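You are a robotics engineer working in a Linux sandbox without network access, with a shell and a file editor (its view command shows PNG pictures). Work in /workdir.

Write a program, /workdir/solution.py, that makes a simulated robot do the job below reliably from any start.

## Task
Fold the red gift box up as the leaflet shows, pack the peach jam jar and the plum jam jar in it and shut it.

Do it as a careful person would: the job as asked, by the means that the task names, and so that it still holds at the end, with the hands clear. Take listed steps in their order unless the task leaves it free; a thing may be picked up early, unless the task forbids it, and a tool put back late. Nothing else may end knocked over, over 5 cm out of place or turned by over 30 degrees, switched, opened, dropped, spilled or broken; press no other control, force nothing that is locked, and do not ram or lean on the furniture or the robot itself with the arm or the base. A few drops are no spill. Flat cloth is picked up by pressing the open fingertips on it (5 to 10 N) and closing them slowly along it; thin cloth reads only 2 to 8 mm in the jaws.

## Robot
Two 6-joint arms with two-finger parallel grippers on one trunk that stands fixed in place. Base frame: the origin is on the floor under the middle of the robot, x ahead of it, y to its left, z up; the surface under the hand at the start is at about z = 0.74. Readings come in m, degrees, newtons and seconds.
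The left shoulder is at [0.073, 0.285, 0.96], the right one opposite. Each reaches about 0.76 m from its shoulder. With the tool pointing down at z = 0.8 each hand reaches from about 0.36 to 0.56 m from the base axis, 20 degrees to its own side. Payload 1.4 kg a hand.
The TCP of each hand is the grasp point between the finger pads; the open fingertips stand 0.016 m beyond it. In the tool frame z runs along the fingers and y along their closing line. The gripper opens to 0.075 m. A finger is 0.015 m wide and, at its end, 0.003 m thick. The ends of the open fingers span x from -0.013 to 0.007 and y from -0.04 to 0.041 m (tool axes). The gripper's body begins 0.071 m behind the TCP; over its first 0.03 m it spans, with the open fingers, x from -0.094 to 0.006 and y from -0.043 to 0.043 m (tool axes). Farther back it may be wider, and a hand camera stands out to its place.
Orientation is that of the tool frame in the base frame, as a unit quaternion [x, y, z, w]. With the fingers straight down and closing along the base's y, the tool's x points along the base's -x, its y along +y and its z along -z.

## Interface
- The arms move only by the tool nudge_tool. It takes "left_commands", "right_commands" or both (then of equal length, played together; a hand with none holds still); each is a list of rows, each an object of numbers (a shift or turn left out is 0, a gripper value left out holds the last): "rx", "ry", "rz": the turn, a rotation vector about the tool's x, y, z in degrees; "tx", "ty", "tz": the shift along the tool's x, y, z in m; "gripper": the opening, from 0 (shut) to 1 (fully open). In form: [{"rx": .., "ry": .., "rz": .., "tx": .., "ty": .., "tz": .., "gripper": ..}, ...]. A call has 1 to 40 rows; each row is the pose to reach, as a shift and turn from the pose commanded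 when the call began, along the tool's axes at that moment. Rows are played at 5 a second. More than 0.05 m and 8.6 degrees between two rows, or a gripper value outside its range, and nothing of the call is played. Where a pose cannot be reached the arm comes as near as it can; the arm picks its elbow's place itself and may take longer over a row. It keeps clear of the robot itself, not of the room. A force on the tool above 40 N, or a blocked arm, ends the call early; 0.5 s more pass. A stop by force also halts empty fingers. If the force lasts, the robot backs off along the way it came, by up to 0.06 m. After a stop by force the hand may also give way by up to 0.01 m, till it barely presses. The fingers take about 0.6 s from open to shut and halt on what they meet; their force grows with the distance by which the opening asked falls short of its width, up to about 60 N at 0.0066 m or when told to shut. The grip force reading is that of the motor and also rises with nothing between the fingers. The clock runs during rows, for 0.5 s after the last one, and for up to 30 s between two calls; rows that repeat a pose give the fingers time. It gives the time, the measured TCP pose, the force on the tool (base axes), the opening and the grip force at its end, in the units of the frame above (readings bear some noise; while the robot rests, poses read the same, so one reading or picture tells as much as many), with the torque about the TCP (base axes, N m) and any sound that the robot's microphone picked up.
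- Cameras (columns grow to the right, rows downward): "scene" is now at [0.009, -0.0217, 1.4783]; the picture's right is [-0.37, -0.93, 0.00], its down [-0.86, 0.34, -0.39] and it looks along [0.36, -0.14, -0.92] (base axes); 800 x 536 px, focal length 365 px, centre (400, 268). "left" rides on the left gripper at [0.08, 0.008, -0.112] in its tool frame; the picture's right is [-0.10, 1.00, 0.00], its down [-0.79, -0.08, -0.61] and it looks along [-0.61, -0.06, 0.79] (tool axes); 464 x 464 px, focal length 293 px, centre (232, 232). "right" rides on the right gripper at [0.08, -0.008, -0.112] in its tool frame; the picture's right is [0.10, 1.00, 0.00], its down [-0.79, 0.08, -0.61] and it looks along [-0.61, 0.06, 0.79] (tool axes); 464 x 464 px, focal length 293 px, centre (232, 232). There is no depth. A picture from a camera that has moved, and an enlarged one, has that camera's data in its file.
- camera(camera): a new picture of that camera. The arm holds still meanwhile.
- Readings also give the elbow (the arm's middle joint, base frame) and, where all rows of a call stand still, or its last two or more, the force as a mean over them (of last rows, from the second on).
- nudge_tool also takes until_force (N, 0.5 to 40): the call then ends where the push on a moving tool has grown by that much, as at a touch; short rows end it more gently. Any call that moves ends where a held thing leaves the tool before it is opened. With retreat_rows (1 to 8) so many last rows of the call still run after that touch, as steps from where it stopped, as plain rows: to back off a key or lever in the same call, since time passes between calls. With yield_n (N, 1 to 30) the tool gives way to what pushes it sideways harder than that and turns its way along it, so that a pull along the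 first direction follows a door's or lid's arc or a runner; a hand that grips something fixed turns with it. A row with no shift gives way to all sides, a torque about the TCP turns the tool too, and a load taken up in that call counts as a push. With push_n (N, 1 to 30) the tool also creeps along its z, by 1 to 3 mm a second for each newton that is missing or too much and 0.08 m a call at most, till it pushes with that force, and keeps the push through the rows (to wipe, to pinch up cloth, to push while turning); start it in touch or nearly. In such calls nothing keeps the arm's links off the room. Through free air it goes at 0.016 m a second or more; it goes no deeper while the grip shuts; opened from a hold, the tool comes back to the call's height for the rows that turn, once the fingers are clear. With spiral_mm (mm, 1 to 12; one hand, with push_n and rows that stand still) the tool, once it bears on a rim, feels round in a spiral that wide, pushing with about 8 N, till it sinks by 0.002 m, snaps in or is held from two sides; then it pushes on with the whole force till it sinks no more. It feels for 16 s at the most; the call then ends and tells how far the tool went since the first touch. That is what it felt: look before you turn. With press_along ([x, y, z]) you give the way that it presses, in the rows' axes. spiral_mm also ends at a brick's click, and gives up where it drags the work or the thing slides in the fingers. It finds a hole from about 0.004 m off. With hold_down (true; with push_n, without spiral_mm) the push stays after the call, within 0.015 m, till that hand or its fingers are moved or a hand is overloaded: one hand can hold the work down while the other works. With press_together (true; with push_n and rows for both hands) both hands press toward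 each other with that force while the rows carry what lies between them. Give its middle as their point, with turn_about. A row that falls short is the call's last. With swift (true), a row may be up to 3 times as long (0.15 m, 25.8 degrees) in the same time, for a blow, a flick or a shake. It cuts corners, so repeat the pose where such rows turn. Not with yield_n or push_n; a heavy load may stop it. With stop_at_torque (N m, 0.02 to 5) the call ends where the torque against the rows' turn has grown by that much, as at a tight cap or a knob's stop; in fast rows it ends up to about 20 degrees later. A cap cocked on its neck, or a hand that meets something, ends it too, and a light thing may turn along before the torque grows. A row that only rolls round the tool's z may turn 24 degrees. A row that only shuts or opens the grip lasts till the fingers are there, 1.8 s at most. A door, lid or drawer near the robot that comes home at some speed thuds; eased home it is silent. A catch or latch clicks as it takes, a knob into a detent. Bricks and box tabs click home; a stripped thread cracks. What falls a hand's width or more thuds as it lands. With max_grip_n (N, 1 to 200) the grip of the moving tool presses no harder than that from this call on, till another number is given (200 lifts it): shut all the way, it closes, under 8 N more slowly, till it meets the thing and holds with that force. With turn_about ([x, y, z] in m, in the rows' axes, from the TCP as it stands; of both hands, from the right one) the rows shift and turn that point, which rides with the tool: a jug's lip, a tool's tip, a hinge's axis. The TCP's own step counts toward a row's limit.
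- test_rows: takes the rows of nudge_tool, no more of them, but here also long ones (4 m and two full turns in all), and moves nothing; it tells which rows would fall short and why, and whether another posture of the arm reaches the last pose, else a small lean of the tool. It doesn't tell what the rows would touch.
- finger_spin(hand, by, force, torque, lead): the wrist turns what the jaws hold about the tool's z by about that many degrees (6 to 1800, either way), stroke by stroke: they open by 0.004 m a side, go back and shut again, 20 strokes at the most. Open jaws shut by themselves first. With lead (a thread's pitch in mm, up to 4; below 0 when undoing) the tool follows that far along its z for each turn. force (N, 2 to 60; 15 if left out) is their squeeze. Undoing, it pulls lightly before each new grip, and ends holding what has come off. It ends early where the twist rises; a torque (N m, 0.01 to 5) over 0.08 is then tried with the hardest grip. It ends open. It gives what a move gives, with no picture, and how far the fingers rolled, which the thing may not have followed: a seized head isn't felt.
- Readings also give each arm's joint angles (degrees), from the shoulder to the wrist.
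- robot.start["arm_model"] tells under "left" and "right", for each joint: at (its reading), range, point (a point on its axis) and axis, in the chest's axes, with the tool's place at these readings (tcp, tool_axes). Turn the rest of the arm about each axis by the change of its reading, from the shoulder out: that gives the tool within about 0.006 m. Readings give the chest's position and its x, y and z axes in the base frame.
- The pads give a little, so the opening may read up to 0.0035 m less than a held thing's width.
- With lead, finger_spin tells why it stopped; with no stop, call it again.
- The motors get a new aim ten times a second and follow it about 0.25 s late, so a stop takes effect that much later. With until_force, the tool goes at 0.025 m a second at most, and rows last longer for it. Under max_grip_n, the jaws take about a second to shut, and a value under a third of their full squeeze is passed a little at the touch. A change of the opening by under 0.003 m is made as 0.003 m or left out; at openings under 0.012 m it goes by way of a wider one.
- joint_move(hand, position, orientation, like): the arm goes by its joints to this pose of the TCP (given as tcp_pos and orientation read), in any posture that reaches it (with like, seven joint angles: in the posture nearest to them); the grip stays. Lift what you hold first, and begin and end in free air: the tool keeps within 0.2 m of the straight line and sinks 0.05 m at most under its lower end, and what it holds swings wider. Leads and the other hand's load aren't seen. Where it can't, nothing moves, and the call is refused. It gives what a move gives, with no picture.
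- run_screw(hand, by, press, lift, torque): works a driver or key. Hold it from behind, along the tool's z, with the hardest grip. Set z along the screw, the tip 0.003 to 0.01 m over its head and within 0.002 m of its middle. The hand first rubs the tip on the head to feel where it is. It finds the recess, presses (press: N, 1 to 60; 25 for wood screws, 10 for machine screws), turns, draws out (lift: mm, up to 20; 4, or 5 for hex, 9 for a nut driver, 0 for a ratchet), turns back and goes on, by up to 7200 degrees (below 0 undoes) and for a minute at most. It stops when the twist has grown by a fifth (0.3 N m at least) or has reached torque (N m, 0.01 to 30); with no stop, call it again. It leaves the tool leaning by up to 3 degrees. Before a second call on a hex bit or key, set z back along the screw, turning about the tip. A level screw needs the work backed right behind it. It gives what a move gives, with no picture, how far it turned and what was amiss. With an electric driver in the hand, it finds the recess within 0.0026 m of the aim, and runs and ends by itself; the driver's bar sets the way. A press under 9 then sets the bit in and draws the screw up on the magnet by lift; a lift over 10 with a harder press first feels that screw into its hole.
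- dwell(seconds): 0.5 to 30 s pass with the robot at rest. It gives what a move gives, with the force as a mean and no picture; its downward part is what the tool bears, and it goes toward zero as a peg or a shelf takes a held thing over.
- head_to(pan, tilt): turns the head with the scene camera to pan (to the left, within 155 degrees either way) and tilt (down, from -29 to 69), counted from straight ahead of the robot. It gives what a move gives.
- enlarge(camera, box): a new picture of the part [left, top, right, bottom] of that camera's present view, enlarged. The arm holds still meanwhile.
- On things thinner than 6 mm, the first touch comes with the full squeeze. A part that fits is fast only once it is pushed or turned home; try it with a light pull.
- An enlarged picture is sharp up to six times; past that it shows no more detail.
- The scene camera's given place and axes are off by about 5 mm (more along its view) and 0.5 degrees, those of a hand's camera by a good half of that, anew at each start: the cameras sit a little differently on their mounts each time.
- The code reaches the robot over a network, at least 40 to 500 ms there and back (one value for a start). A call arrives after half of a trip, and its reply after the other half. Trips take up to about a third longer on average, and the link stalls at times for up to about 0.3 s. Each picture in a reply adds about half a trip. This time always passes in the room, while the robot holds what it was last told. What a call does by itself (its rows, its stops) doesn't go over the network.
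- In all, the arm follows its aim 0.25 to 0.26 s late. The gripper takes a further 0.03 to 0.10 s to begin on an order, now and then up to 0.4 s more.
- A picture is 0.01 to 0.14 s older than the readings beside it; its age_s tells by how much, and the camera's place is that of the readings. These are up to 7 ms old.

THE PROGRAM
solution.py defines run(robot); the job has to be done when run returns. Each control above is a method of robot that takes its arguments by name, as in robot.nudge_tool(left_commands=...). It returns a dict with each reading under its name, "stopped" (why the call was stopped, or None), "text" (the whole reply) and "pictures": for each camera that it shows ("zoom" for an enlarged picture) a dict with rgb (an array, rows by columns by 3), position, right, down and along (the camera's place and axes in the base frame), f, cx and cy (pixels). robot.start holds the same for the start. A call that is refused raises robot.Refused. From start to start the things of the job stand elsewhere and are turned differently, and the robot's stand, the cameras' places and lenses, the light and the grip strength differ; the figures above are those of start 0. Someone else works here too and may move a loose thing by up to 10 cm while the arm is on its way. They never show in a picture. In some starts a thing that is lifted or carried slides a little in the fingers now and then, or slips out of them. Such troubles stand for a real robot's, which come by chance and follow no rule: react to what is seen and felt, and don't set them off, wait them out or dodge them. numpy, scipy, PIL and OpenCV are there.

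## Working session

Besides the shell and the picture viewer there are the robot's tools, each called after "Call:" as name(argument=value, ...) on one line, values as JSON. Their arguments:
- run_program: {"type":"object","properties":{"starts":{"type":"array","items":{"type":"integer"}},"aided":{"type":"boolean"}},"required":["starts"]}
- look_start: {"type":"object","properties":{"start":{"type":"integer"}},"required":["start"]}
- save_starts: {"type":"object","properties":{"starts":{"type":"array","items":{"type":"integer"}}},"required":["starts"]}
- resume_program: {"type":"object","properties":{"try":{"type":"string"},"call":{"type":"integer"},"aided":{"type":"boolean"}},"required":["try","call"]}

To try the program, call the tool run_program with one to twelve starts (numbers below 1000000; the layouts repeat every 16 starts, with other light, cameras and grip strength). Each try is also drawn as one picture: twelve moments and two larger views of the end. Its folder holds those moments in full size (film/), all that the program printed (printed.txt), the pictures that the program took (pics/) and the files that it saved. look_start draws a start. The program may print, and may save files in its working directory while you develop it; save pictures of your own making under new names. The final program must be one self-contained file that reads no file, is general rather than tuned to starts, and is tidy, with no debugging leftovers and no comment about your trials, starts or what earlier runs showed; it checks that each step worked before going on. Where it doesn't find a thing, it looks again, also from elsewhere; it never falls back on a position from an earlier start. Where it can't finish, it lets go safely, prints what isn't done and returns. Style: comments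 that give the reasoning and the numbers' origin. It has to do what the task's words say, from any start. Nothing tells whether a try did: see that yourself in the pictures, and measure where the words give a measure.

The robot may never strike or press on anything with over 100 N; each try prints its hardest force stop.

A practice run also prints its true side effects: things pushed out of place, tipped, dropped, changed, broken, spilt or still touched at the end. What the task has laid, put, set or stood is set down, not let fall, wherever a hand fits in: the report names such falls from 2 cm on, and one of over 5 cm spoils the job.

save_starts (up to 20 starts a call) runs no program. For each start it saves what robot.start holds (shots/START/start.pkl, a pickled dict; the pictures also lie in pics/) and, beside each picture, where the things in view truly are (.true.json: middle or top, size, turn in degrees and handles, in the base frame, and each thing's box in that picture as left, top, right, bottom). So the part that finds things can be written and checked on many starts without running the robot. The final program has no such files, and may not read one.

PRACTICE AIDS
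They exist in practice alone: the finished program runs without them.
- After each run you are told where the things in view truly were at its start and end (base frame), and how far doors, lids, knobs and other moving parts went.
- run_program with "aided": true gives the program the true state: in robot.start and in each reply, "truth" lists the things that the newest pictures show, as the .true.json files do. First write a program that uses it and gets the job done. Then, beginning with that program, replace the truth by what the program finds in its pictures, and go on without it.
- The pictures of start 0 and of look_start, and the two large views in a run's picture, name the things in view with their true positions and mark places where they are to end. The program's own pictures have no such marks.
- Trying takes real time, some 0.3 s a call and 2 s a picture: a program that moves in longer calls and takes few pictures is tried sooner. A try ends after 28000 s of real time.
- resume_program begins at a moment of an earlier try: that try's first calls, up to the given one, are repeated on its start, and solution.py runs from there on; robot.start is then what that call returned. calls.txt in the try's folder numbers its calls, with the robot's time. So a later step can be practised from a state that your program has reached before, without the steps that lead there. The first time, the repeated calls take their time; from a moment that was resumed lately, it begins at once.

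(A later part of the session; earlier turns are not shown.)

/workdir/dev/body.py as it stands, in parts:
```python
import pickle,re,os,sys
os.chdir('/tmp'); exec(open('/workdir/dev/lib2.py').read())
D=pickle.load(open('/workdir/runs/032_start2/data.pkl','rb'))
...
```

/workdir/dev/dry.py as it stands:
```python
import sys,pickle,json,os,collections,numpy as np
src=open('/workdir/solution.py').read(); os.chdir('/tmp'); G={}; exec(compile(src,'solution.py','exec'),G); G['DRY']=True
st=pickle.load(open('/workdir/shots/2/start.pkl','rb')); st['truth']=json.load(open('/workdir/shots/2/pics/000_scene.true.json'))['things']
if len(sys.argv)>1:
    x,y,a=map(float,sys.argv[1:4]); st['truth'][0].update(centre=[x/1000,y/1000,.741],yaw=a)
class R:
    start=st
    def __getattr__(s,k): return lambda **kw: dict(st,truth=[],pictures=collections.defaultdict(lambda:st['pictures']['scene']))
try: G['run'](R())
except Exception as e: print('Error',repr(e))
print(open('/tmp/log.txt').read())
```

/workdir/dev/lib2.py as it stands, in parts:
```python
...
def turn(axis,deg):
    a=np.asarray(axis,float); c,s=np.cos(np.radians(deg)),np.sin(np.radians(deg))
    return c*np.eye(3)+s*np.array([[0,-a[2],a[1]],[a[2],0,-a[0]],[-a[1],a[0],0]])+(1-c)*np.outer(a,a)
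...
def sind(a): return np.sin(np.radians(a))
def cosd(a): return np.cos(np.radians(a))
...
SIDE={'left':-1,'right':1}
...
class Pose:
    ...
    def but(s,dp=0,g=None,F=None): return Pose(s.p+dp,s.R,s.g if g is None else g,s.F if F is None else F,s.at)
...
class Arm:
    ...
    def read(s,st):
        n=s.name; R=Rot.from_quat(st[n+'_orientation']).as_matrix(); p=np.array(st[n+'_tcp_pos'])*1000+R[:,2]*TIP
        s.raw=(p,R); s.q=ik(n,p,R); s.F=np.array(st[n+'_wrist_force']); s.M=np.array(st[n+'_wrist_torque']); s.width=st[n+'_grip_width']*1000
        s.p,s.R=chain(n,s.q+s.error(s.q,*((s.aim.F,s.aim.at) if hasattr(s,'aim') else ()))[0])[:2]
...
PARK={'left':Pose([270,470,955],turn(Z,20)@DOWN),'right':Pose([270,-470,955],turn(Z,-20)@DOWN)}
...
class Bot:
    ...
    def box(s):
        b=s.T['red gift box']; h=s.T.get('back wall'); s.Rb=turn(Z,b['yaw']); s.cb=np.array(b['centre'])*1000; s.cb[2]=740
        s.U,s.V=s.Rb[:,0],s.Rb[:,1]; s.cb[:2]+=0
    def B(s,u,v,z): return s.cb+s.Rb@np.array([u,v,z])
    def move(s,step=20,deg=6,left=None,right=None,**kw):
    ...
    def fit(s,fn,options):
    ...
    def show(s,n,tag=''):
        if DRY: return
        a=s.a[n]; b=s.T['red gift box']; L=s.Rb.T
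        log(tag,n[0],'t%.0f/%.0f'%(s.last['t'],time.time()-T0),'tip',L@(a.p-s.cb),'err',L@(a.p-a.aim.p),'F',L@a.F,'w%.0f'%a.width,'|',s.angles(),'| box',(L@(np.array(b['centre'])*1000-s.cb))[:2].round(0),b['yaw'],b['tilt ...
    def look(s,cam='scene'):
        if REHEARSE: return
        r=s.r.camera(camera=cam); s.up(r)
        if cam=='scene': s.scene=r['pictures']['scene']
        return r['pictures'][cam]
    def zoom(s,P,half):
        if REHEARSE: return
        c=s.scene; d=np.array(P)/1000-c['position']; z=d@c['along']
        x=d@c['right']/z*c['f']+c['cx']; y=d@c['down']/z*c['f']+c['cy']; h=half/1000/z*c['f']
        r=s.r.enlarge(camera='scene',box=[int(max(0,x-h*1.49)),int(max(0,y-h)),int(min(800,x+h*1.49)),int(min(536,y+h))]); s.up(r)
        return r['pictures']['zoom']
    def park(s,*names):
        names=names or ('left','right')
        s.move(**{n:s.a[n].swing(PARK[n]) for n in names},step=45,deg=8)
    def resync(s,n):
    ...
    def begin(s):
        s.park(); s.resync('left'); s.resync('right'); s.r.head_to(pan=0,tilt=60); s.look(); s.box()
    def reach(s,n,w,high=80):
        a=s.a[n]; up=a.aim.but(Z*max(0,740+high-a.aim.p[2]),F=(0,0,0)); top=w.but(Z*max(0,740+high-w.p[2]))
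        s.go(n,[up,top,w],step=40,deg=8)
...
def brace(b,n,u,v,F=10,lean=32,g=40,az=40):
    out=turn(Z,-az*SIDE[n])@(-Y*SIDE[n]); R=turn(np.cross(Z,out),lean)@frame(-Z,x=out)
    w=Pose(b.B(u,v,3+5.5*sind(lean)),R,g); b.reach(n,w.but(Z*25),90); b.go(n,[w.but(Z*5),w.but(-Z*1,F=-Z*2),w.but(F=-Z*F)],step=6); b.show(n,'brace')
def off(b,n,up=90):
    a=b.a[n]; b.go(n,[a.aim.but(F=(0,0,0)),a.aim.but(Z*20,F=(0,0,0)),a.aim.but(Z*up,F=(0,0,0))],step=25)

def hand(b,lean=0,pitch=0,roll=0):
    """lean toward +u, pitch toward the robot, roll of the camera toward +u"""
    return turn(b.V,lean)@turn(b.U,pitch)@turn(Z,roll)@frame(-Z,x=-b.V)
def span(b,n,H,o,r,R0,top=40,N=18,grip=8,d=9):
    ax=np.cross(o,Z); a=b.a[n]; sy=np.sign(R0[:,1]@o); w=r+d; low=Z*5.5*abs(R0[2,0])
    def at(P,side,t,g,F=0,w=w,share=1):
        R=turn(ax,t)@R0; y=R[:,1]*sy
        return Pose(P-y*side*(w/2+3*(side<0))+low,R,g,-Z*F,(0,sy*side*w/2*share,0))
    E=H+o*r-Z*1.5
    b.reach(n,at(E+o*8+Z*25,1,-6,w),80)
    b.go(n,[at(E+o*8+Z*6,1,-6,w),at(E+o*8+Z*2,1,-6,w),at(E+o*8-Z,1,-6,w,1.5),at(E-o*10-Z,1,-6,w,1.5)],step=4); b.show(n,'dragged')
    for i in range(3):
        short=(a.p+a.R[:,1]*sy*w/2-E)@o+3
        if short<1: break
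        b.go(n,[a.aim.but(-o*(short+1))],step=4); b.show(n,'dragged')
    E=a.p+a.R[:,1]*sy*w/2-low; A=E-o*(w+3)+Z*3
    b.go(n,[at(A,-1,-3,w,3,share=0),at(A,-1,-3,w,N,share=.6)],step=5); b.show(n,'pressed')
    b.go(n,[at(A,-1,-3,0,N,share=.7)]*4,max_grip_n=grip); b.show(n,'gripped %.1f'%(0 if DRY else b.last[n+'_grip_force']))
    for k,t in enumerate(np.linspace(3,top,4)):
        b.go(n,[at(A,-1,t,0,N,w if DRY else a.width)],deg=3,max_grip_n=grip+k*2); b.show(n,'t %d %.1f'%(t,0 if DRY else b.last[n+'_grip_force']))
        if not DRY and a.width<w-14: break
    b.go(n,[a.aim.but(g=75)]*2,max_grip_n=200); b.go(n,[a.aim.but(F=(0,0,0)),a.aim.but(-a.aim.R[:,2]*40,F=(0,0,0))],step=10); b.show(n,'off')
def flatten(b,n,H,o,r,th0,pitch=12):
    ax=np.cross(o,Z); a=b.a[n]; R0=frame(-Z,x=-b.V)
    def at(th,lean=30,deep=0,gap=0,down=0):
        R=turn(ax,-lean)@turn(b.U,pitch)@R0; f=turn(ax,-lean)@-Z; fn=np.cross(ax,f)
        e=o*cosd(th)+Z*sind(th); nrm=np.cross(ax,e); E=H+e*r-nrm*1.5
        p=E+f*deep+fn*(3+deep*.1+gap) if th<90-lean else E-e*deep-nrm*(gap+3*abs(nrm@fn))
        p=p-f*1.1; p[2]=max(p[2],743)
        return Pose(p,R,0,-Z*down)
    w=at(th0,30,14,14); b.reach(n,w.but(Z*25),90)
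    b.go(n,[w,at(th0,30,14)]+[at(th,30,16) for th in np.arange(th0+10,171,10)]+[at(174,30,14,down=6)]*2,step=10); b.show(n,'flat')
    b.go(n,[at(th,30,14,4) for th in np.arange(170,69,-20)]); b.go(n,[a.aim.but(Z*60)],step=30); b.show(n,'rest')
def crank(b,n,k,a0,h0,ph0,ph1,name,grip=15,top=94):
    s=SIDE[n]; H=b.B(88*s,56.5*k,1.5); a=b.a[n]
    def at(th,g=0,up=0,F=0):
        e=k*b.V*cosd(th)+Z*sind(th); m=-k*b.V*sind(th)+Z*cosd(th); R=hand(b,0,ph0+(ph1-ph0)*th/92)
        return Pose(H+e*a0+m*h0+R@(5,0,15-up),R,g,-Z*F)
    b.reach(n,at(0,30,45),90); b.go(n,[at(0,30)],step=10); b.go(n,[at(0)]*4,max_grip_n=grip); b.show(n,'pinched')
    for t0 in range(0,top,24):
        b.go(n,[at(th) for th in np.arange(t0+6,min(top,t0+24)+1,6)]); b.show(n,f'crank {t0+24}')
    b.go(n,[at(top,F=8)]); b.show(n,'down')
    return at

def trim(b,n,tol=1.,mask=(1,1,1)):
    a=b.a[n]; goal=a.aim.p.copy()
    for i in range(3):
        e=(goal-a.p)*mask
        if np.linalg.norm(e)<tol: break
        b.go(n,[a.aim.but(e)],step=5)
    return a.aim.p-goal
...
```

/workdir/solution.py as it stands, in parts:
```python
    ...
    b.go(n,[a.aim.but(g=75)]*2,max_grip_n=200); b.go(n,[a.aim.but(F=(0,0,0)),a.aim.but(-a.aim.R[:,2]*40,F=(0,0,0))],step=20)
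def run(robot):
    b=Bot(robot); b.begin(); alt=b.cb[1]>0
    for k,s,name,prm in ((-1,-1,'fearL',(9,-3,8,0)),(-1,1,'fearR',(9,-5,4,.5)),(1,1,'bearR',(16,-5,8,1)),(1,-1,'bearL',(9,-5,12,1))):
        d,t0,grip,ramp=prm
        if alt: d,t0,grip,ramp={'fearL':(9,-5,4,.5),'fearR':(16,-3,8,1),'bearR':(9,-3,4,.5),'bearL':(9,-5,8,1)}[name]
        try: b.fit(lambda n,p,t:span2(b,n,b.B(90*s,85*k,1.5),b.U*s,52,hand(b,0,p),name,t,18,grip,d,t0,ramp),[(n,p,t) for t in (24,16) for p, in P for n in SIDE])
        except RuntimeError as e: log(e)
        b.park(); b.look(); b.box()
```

View /workdir/pics/m.png

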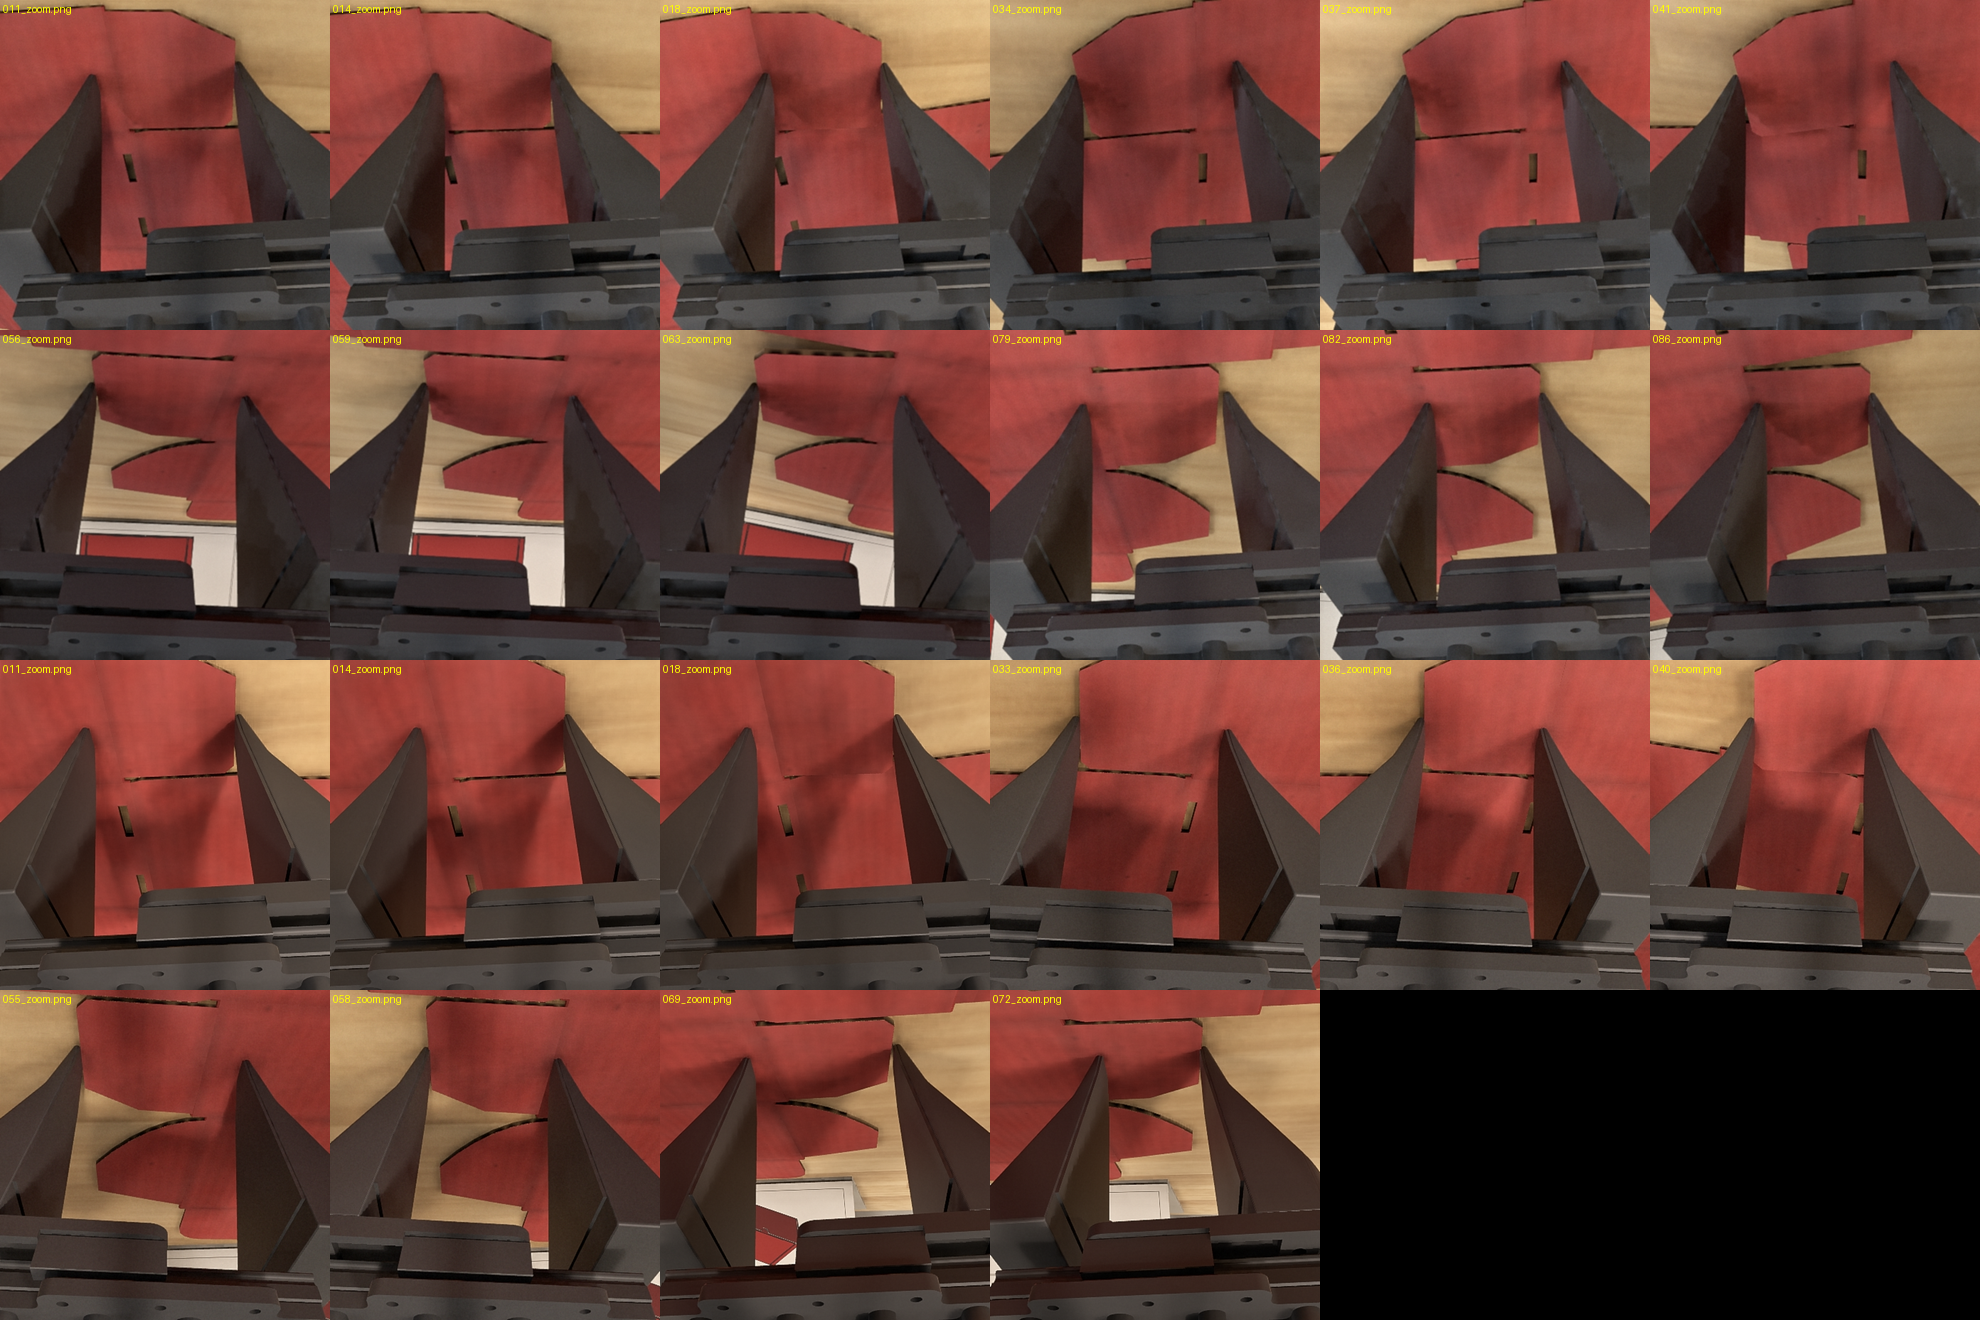

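```bash
cd /workdir
python3 - <<'EOF'
s=open('dev/lib2.py').read()
a=s.index("def span(b,n,H,o,r,R0,top=40"); e=s.index("def flatten(")
s=s[:a]+'''def span(b,n,H,o,r,R0,top,N=18,t0=-4):
    ax=np.cross(o,Z); a=b.a[n]; sy=np.sign(R0[:,1]@o); w=r+5; low=Z*5.5*abs(R0[2,0])
    def at(P,side,t,w,F=0,share=1):
        R=turn(ax,t)@R0; y=R[:,1]*sy
        return Pose(P-y*side*(w/2+3*(side<0))+low,R,w,-Z*F,(0,sy*side*w/2*share,0))
    E=H+o*r-Z*1.5
    b.reach(n,at(E+o*6+Z*20,1,-7,w),75)
    b.go(n,[at(E+o*6+Z*2,1,-7,w),at(E+o*6-Z,1,-7,w,1.),at(E-o*14-Z,1,-7,w,1.)],step=6)
    for i in range(3):
        short=(a.p+a.R[:,1]*sy*w/2-E)@o+1.5
        if short<1: break
        b.go(n,[a.aim.but(-o*(short+2))],step=4)
    E=a.p+a.R[:,1]*sy*w/2-low; E[2]=740; A=E-o*r+Z*3
    b.go(n,[at(A-o*8,-1,t0,w,3,0),at(A-o*8,-1,t0,w,N,.6)]+[at(A,-1,t0,r-3,N,.6)]*3+[at(A,-1,0,r-3,N),at(A,-1,top,r-3,N)],step=8,deg=4); b.show(n,'span %.1f'%(0 if DRY else b.last[n+'_grip_force']))
    b.go(n,[at(A,-1,top,r+8,N),at(A,-1,top,r+8),a.aim.but(-a.aim.R[:,2]*40,r+8,(0,0,0))],step=20)
'''+s[e:]
s=s.replace("p=p-f*1.1; p[2]=max(p[2],743)","p=p-f*1.1; p[2]=max(p[2],741.5)")
a=s.index("def crank("); e=s.index("def trim(")
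s=s[:a]+'''def crank(b,hands,k,a0,h0,ph0,ph1,th0=0,grip=45,soft=20,top=94):
    def at(n,th,g=0,up=0,F=0):
        H=b.B(89*SIDE[n],56.5*k,1.5); e=k*b.V*cosd(th)+Z*sind(th); m=-k*b.V*sind(th)+Z*cosd(th)
        R=hand(b,0,ph0+k*min(th-th0,abs(ph1-ph0))); f=-Z*cosd(15)-k*b.V*sind(15)*(len(hands)>1)
        return Pose(H+e*a0+m*h0+R@(7,0,18-up),R,g,f*F,(-7,0,-18))
    def go(f,**kw): b.move(**{n:f(n) for n in hands},**kw)
    for n in hands: b.reach(n,at(n,th0,26,50),110)
    go(lambda n:[at(n,th0,26)],step=12); go(lambda n:[at(n,th0)]*3,max_grip_n=grip); b.show(n,'pinched %.1f'%(0 if DRY else b.last[n+'_grip_force']))
    th1=min(top,th0+abs(ph1-ph0))
    for T in np.array_split(np.linspace(th0,th1,10)[1:],2):
        go(lambda n:[at(n,th,F=3) for th in T]); b.show(n,f'rigid {T[-1]:.0f}')
    if th1<top:
        for T in np.array_split(np.linspace(th1,top,12),3):
            go(lambda n:[at(n,th,F=11) for th in T],max_grip_n=soft); b.show(n,f'spin {T[-1]:.0f} %.1f'%(0 if DRY else b.last[n+'_grip_force']))
    go(lambda n:[at(n,top,F=13)]); b.show(n,'down')
def unpinch(b,*hands,g=26,back=60):
    b.move(**{n:[b.a[n].aim.but(F=b.a[n].aim.F*.5)] for n in hands}); b.move(**{n:[b.a[n].aim.but(g=g,F=(0,0,0))]*2+[b.a[n].aim.but(-b.a[n].aim.R[:,2]*back,g,(0,0,0))] for n in hands},max_grip_n=200)
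def pin(b,n,tilt,F,share,up=0,w=62):
    s=SIDE[n]; R=hand(b,0,tilt,90*s); y=R[:,1]*np.sign(R[:,1]@b.V)
    return Pose(b.B(89.5*s,-w/2-1.5,66+up)+y*(w/2+1.5),R,w,-Z*F,-R.T@y*w/2*share)
def ear(b,k,s):
    name=('bear' if k>0 else 'fear')+'LR'[s>0]; n,m=('right','left') if s>0 else ('left','right')
    for i in range(3):
        b.fit(lambda n,p,t:span(b,n,b.B(90*s,85*k,1.5),b.U*s,52,hand(b,0,p),t,t0=-4-i),[(h,p,t) for t in (32,26,20) for p in (0,8,-8,16,24) for h in (n,m)])
        b.park(); b.look(); b.box()
        if DRY or b.ang.get(name,9)>5: break
    brace(b,m,-30*s,88*k); b.box()
    b.fit(lambda p:flatten(b,n,b.B(90*s,85*k,1.5),b.U*s,52,b.ang.get(name,10),p),[(0,),(8,),(-8,),(16,),(-16,)]); off(b,m); b.park(); b.look(); b.box()
'''+s[e:]
s=s.replace("        names=names or ('left','right')\n","        names=[n for n in names or SIDE if np.linalg.norm(s.a[n].aim.p-PARK[n].p)>1]\n        if not names: return\n")
open('dev/lib2.py','w').write(s)
open('dev/e16.py','w').write('''
def run(robot):
    b=Bot(robot); b.begin()
    for k in (1,-1):
        for s in (1,-1): ear(b,k,s)
    for n in SIDE:
        s=SIDE[n]; b.fit(lambda p:span(b,n,b.B(168.1*s,0,1.5),b.U*s,65.5,hand(b,0,p),40),[(0,),(8,),(16,),(24,)]); b.park(n); b.look(); b.box(); b.show(n,'inner')
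    def back(p0,p1): crank(b,SIDE,1,28,38,p0,p1); b.zoom(b.B(0,30,30),140); unpinch(b,*SIDE)
    b.fit(back,[(p,42) for p in (-10,0,8,16)]); b.park(); b.look(); b.box(); b.show('left','end')
''')
EOF
cat dev/lib2.py dev/e16.py > solution.py && python3 dev/dry.py | grep -E "FIT|Error|nothing";  python3 dev/dry.py 393 63 -83| grep -E "FIT|Error|nothing"
```

```text
FIT ('right', 16, 32)
FIT (0,)
FIT ('left', 24, 26)
FIT (0,)
FIT ('right', 0, 32)
FIT (0,)
FIT ('right', 0, 32)
FIT (0,)
FIT (16,)
FIT (0,)
FIT (16, 42)
FIT ('right', 24, 32)
FIT (0,)
FIT ('left', 8, 32)
FIT (0,)
FIT ('left', 0, 32)
FIT (0,)
FIT ('left', 0, 32)
FIT (0,)
FIT (0,)
FIT (8,)
FIT (8, 42)
```

```bash
cd /workdir; ls; ls dev; wc -l dev/*.py; ls runs | tail -5
```

```text
dev
pics
runs
shots
solution.py
start0
body.pkl
body.py
cal.py
colfit.py
dry.py
e1.py
e10.py
e11.py
e12.py
e13.py
e14.py
e15.py
e16.py
e2.py
e3.py
e4.py
e5.py
e6.py
e7.py
e8.py
e9.py
geo.py
kin.py
lib0.py
lib1.py
lib2.py
model.py
mont.py
pnp.pkl
pnp.py
rect.py
rect2.py
top.py
v.sh
   24 dev/body.py
   49 dev/cal.py
   40 dev/colfit.py
   11 dev/dry.py
   17 dev/e1.py
   25 dev/e10.py
   19 dev/e11.py
   11 dev/e12.py
   16 dev/e13.py
   19 dev/e14.py
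   35 dev/e15.py
    9 dev/e16.py
   30 dev/e2.py
   24 dev/e3.py
   36 dev/e4.py
   24 dev/e5.py
   26 dev/e6.py
   24 dev/e7.py
   30 dev/e8.py
   22 dev/e9.py
   14 dev/geo.py
   28 dev/kin.py
   45 dev/lib0.py
  152 dev/lib1.py
  285 dev/lib2.py
  109 dev/model.py
   13 dev/mont.py
   28 dev/pnp.py
   15 dev/rect.py
   19 dev/rect2.py
   15 dev/top.py
 1214 total
032_start2
033_start2
034_start2
035_start13
035_start2
```

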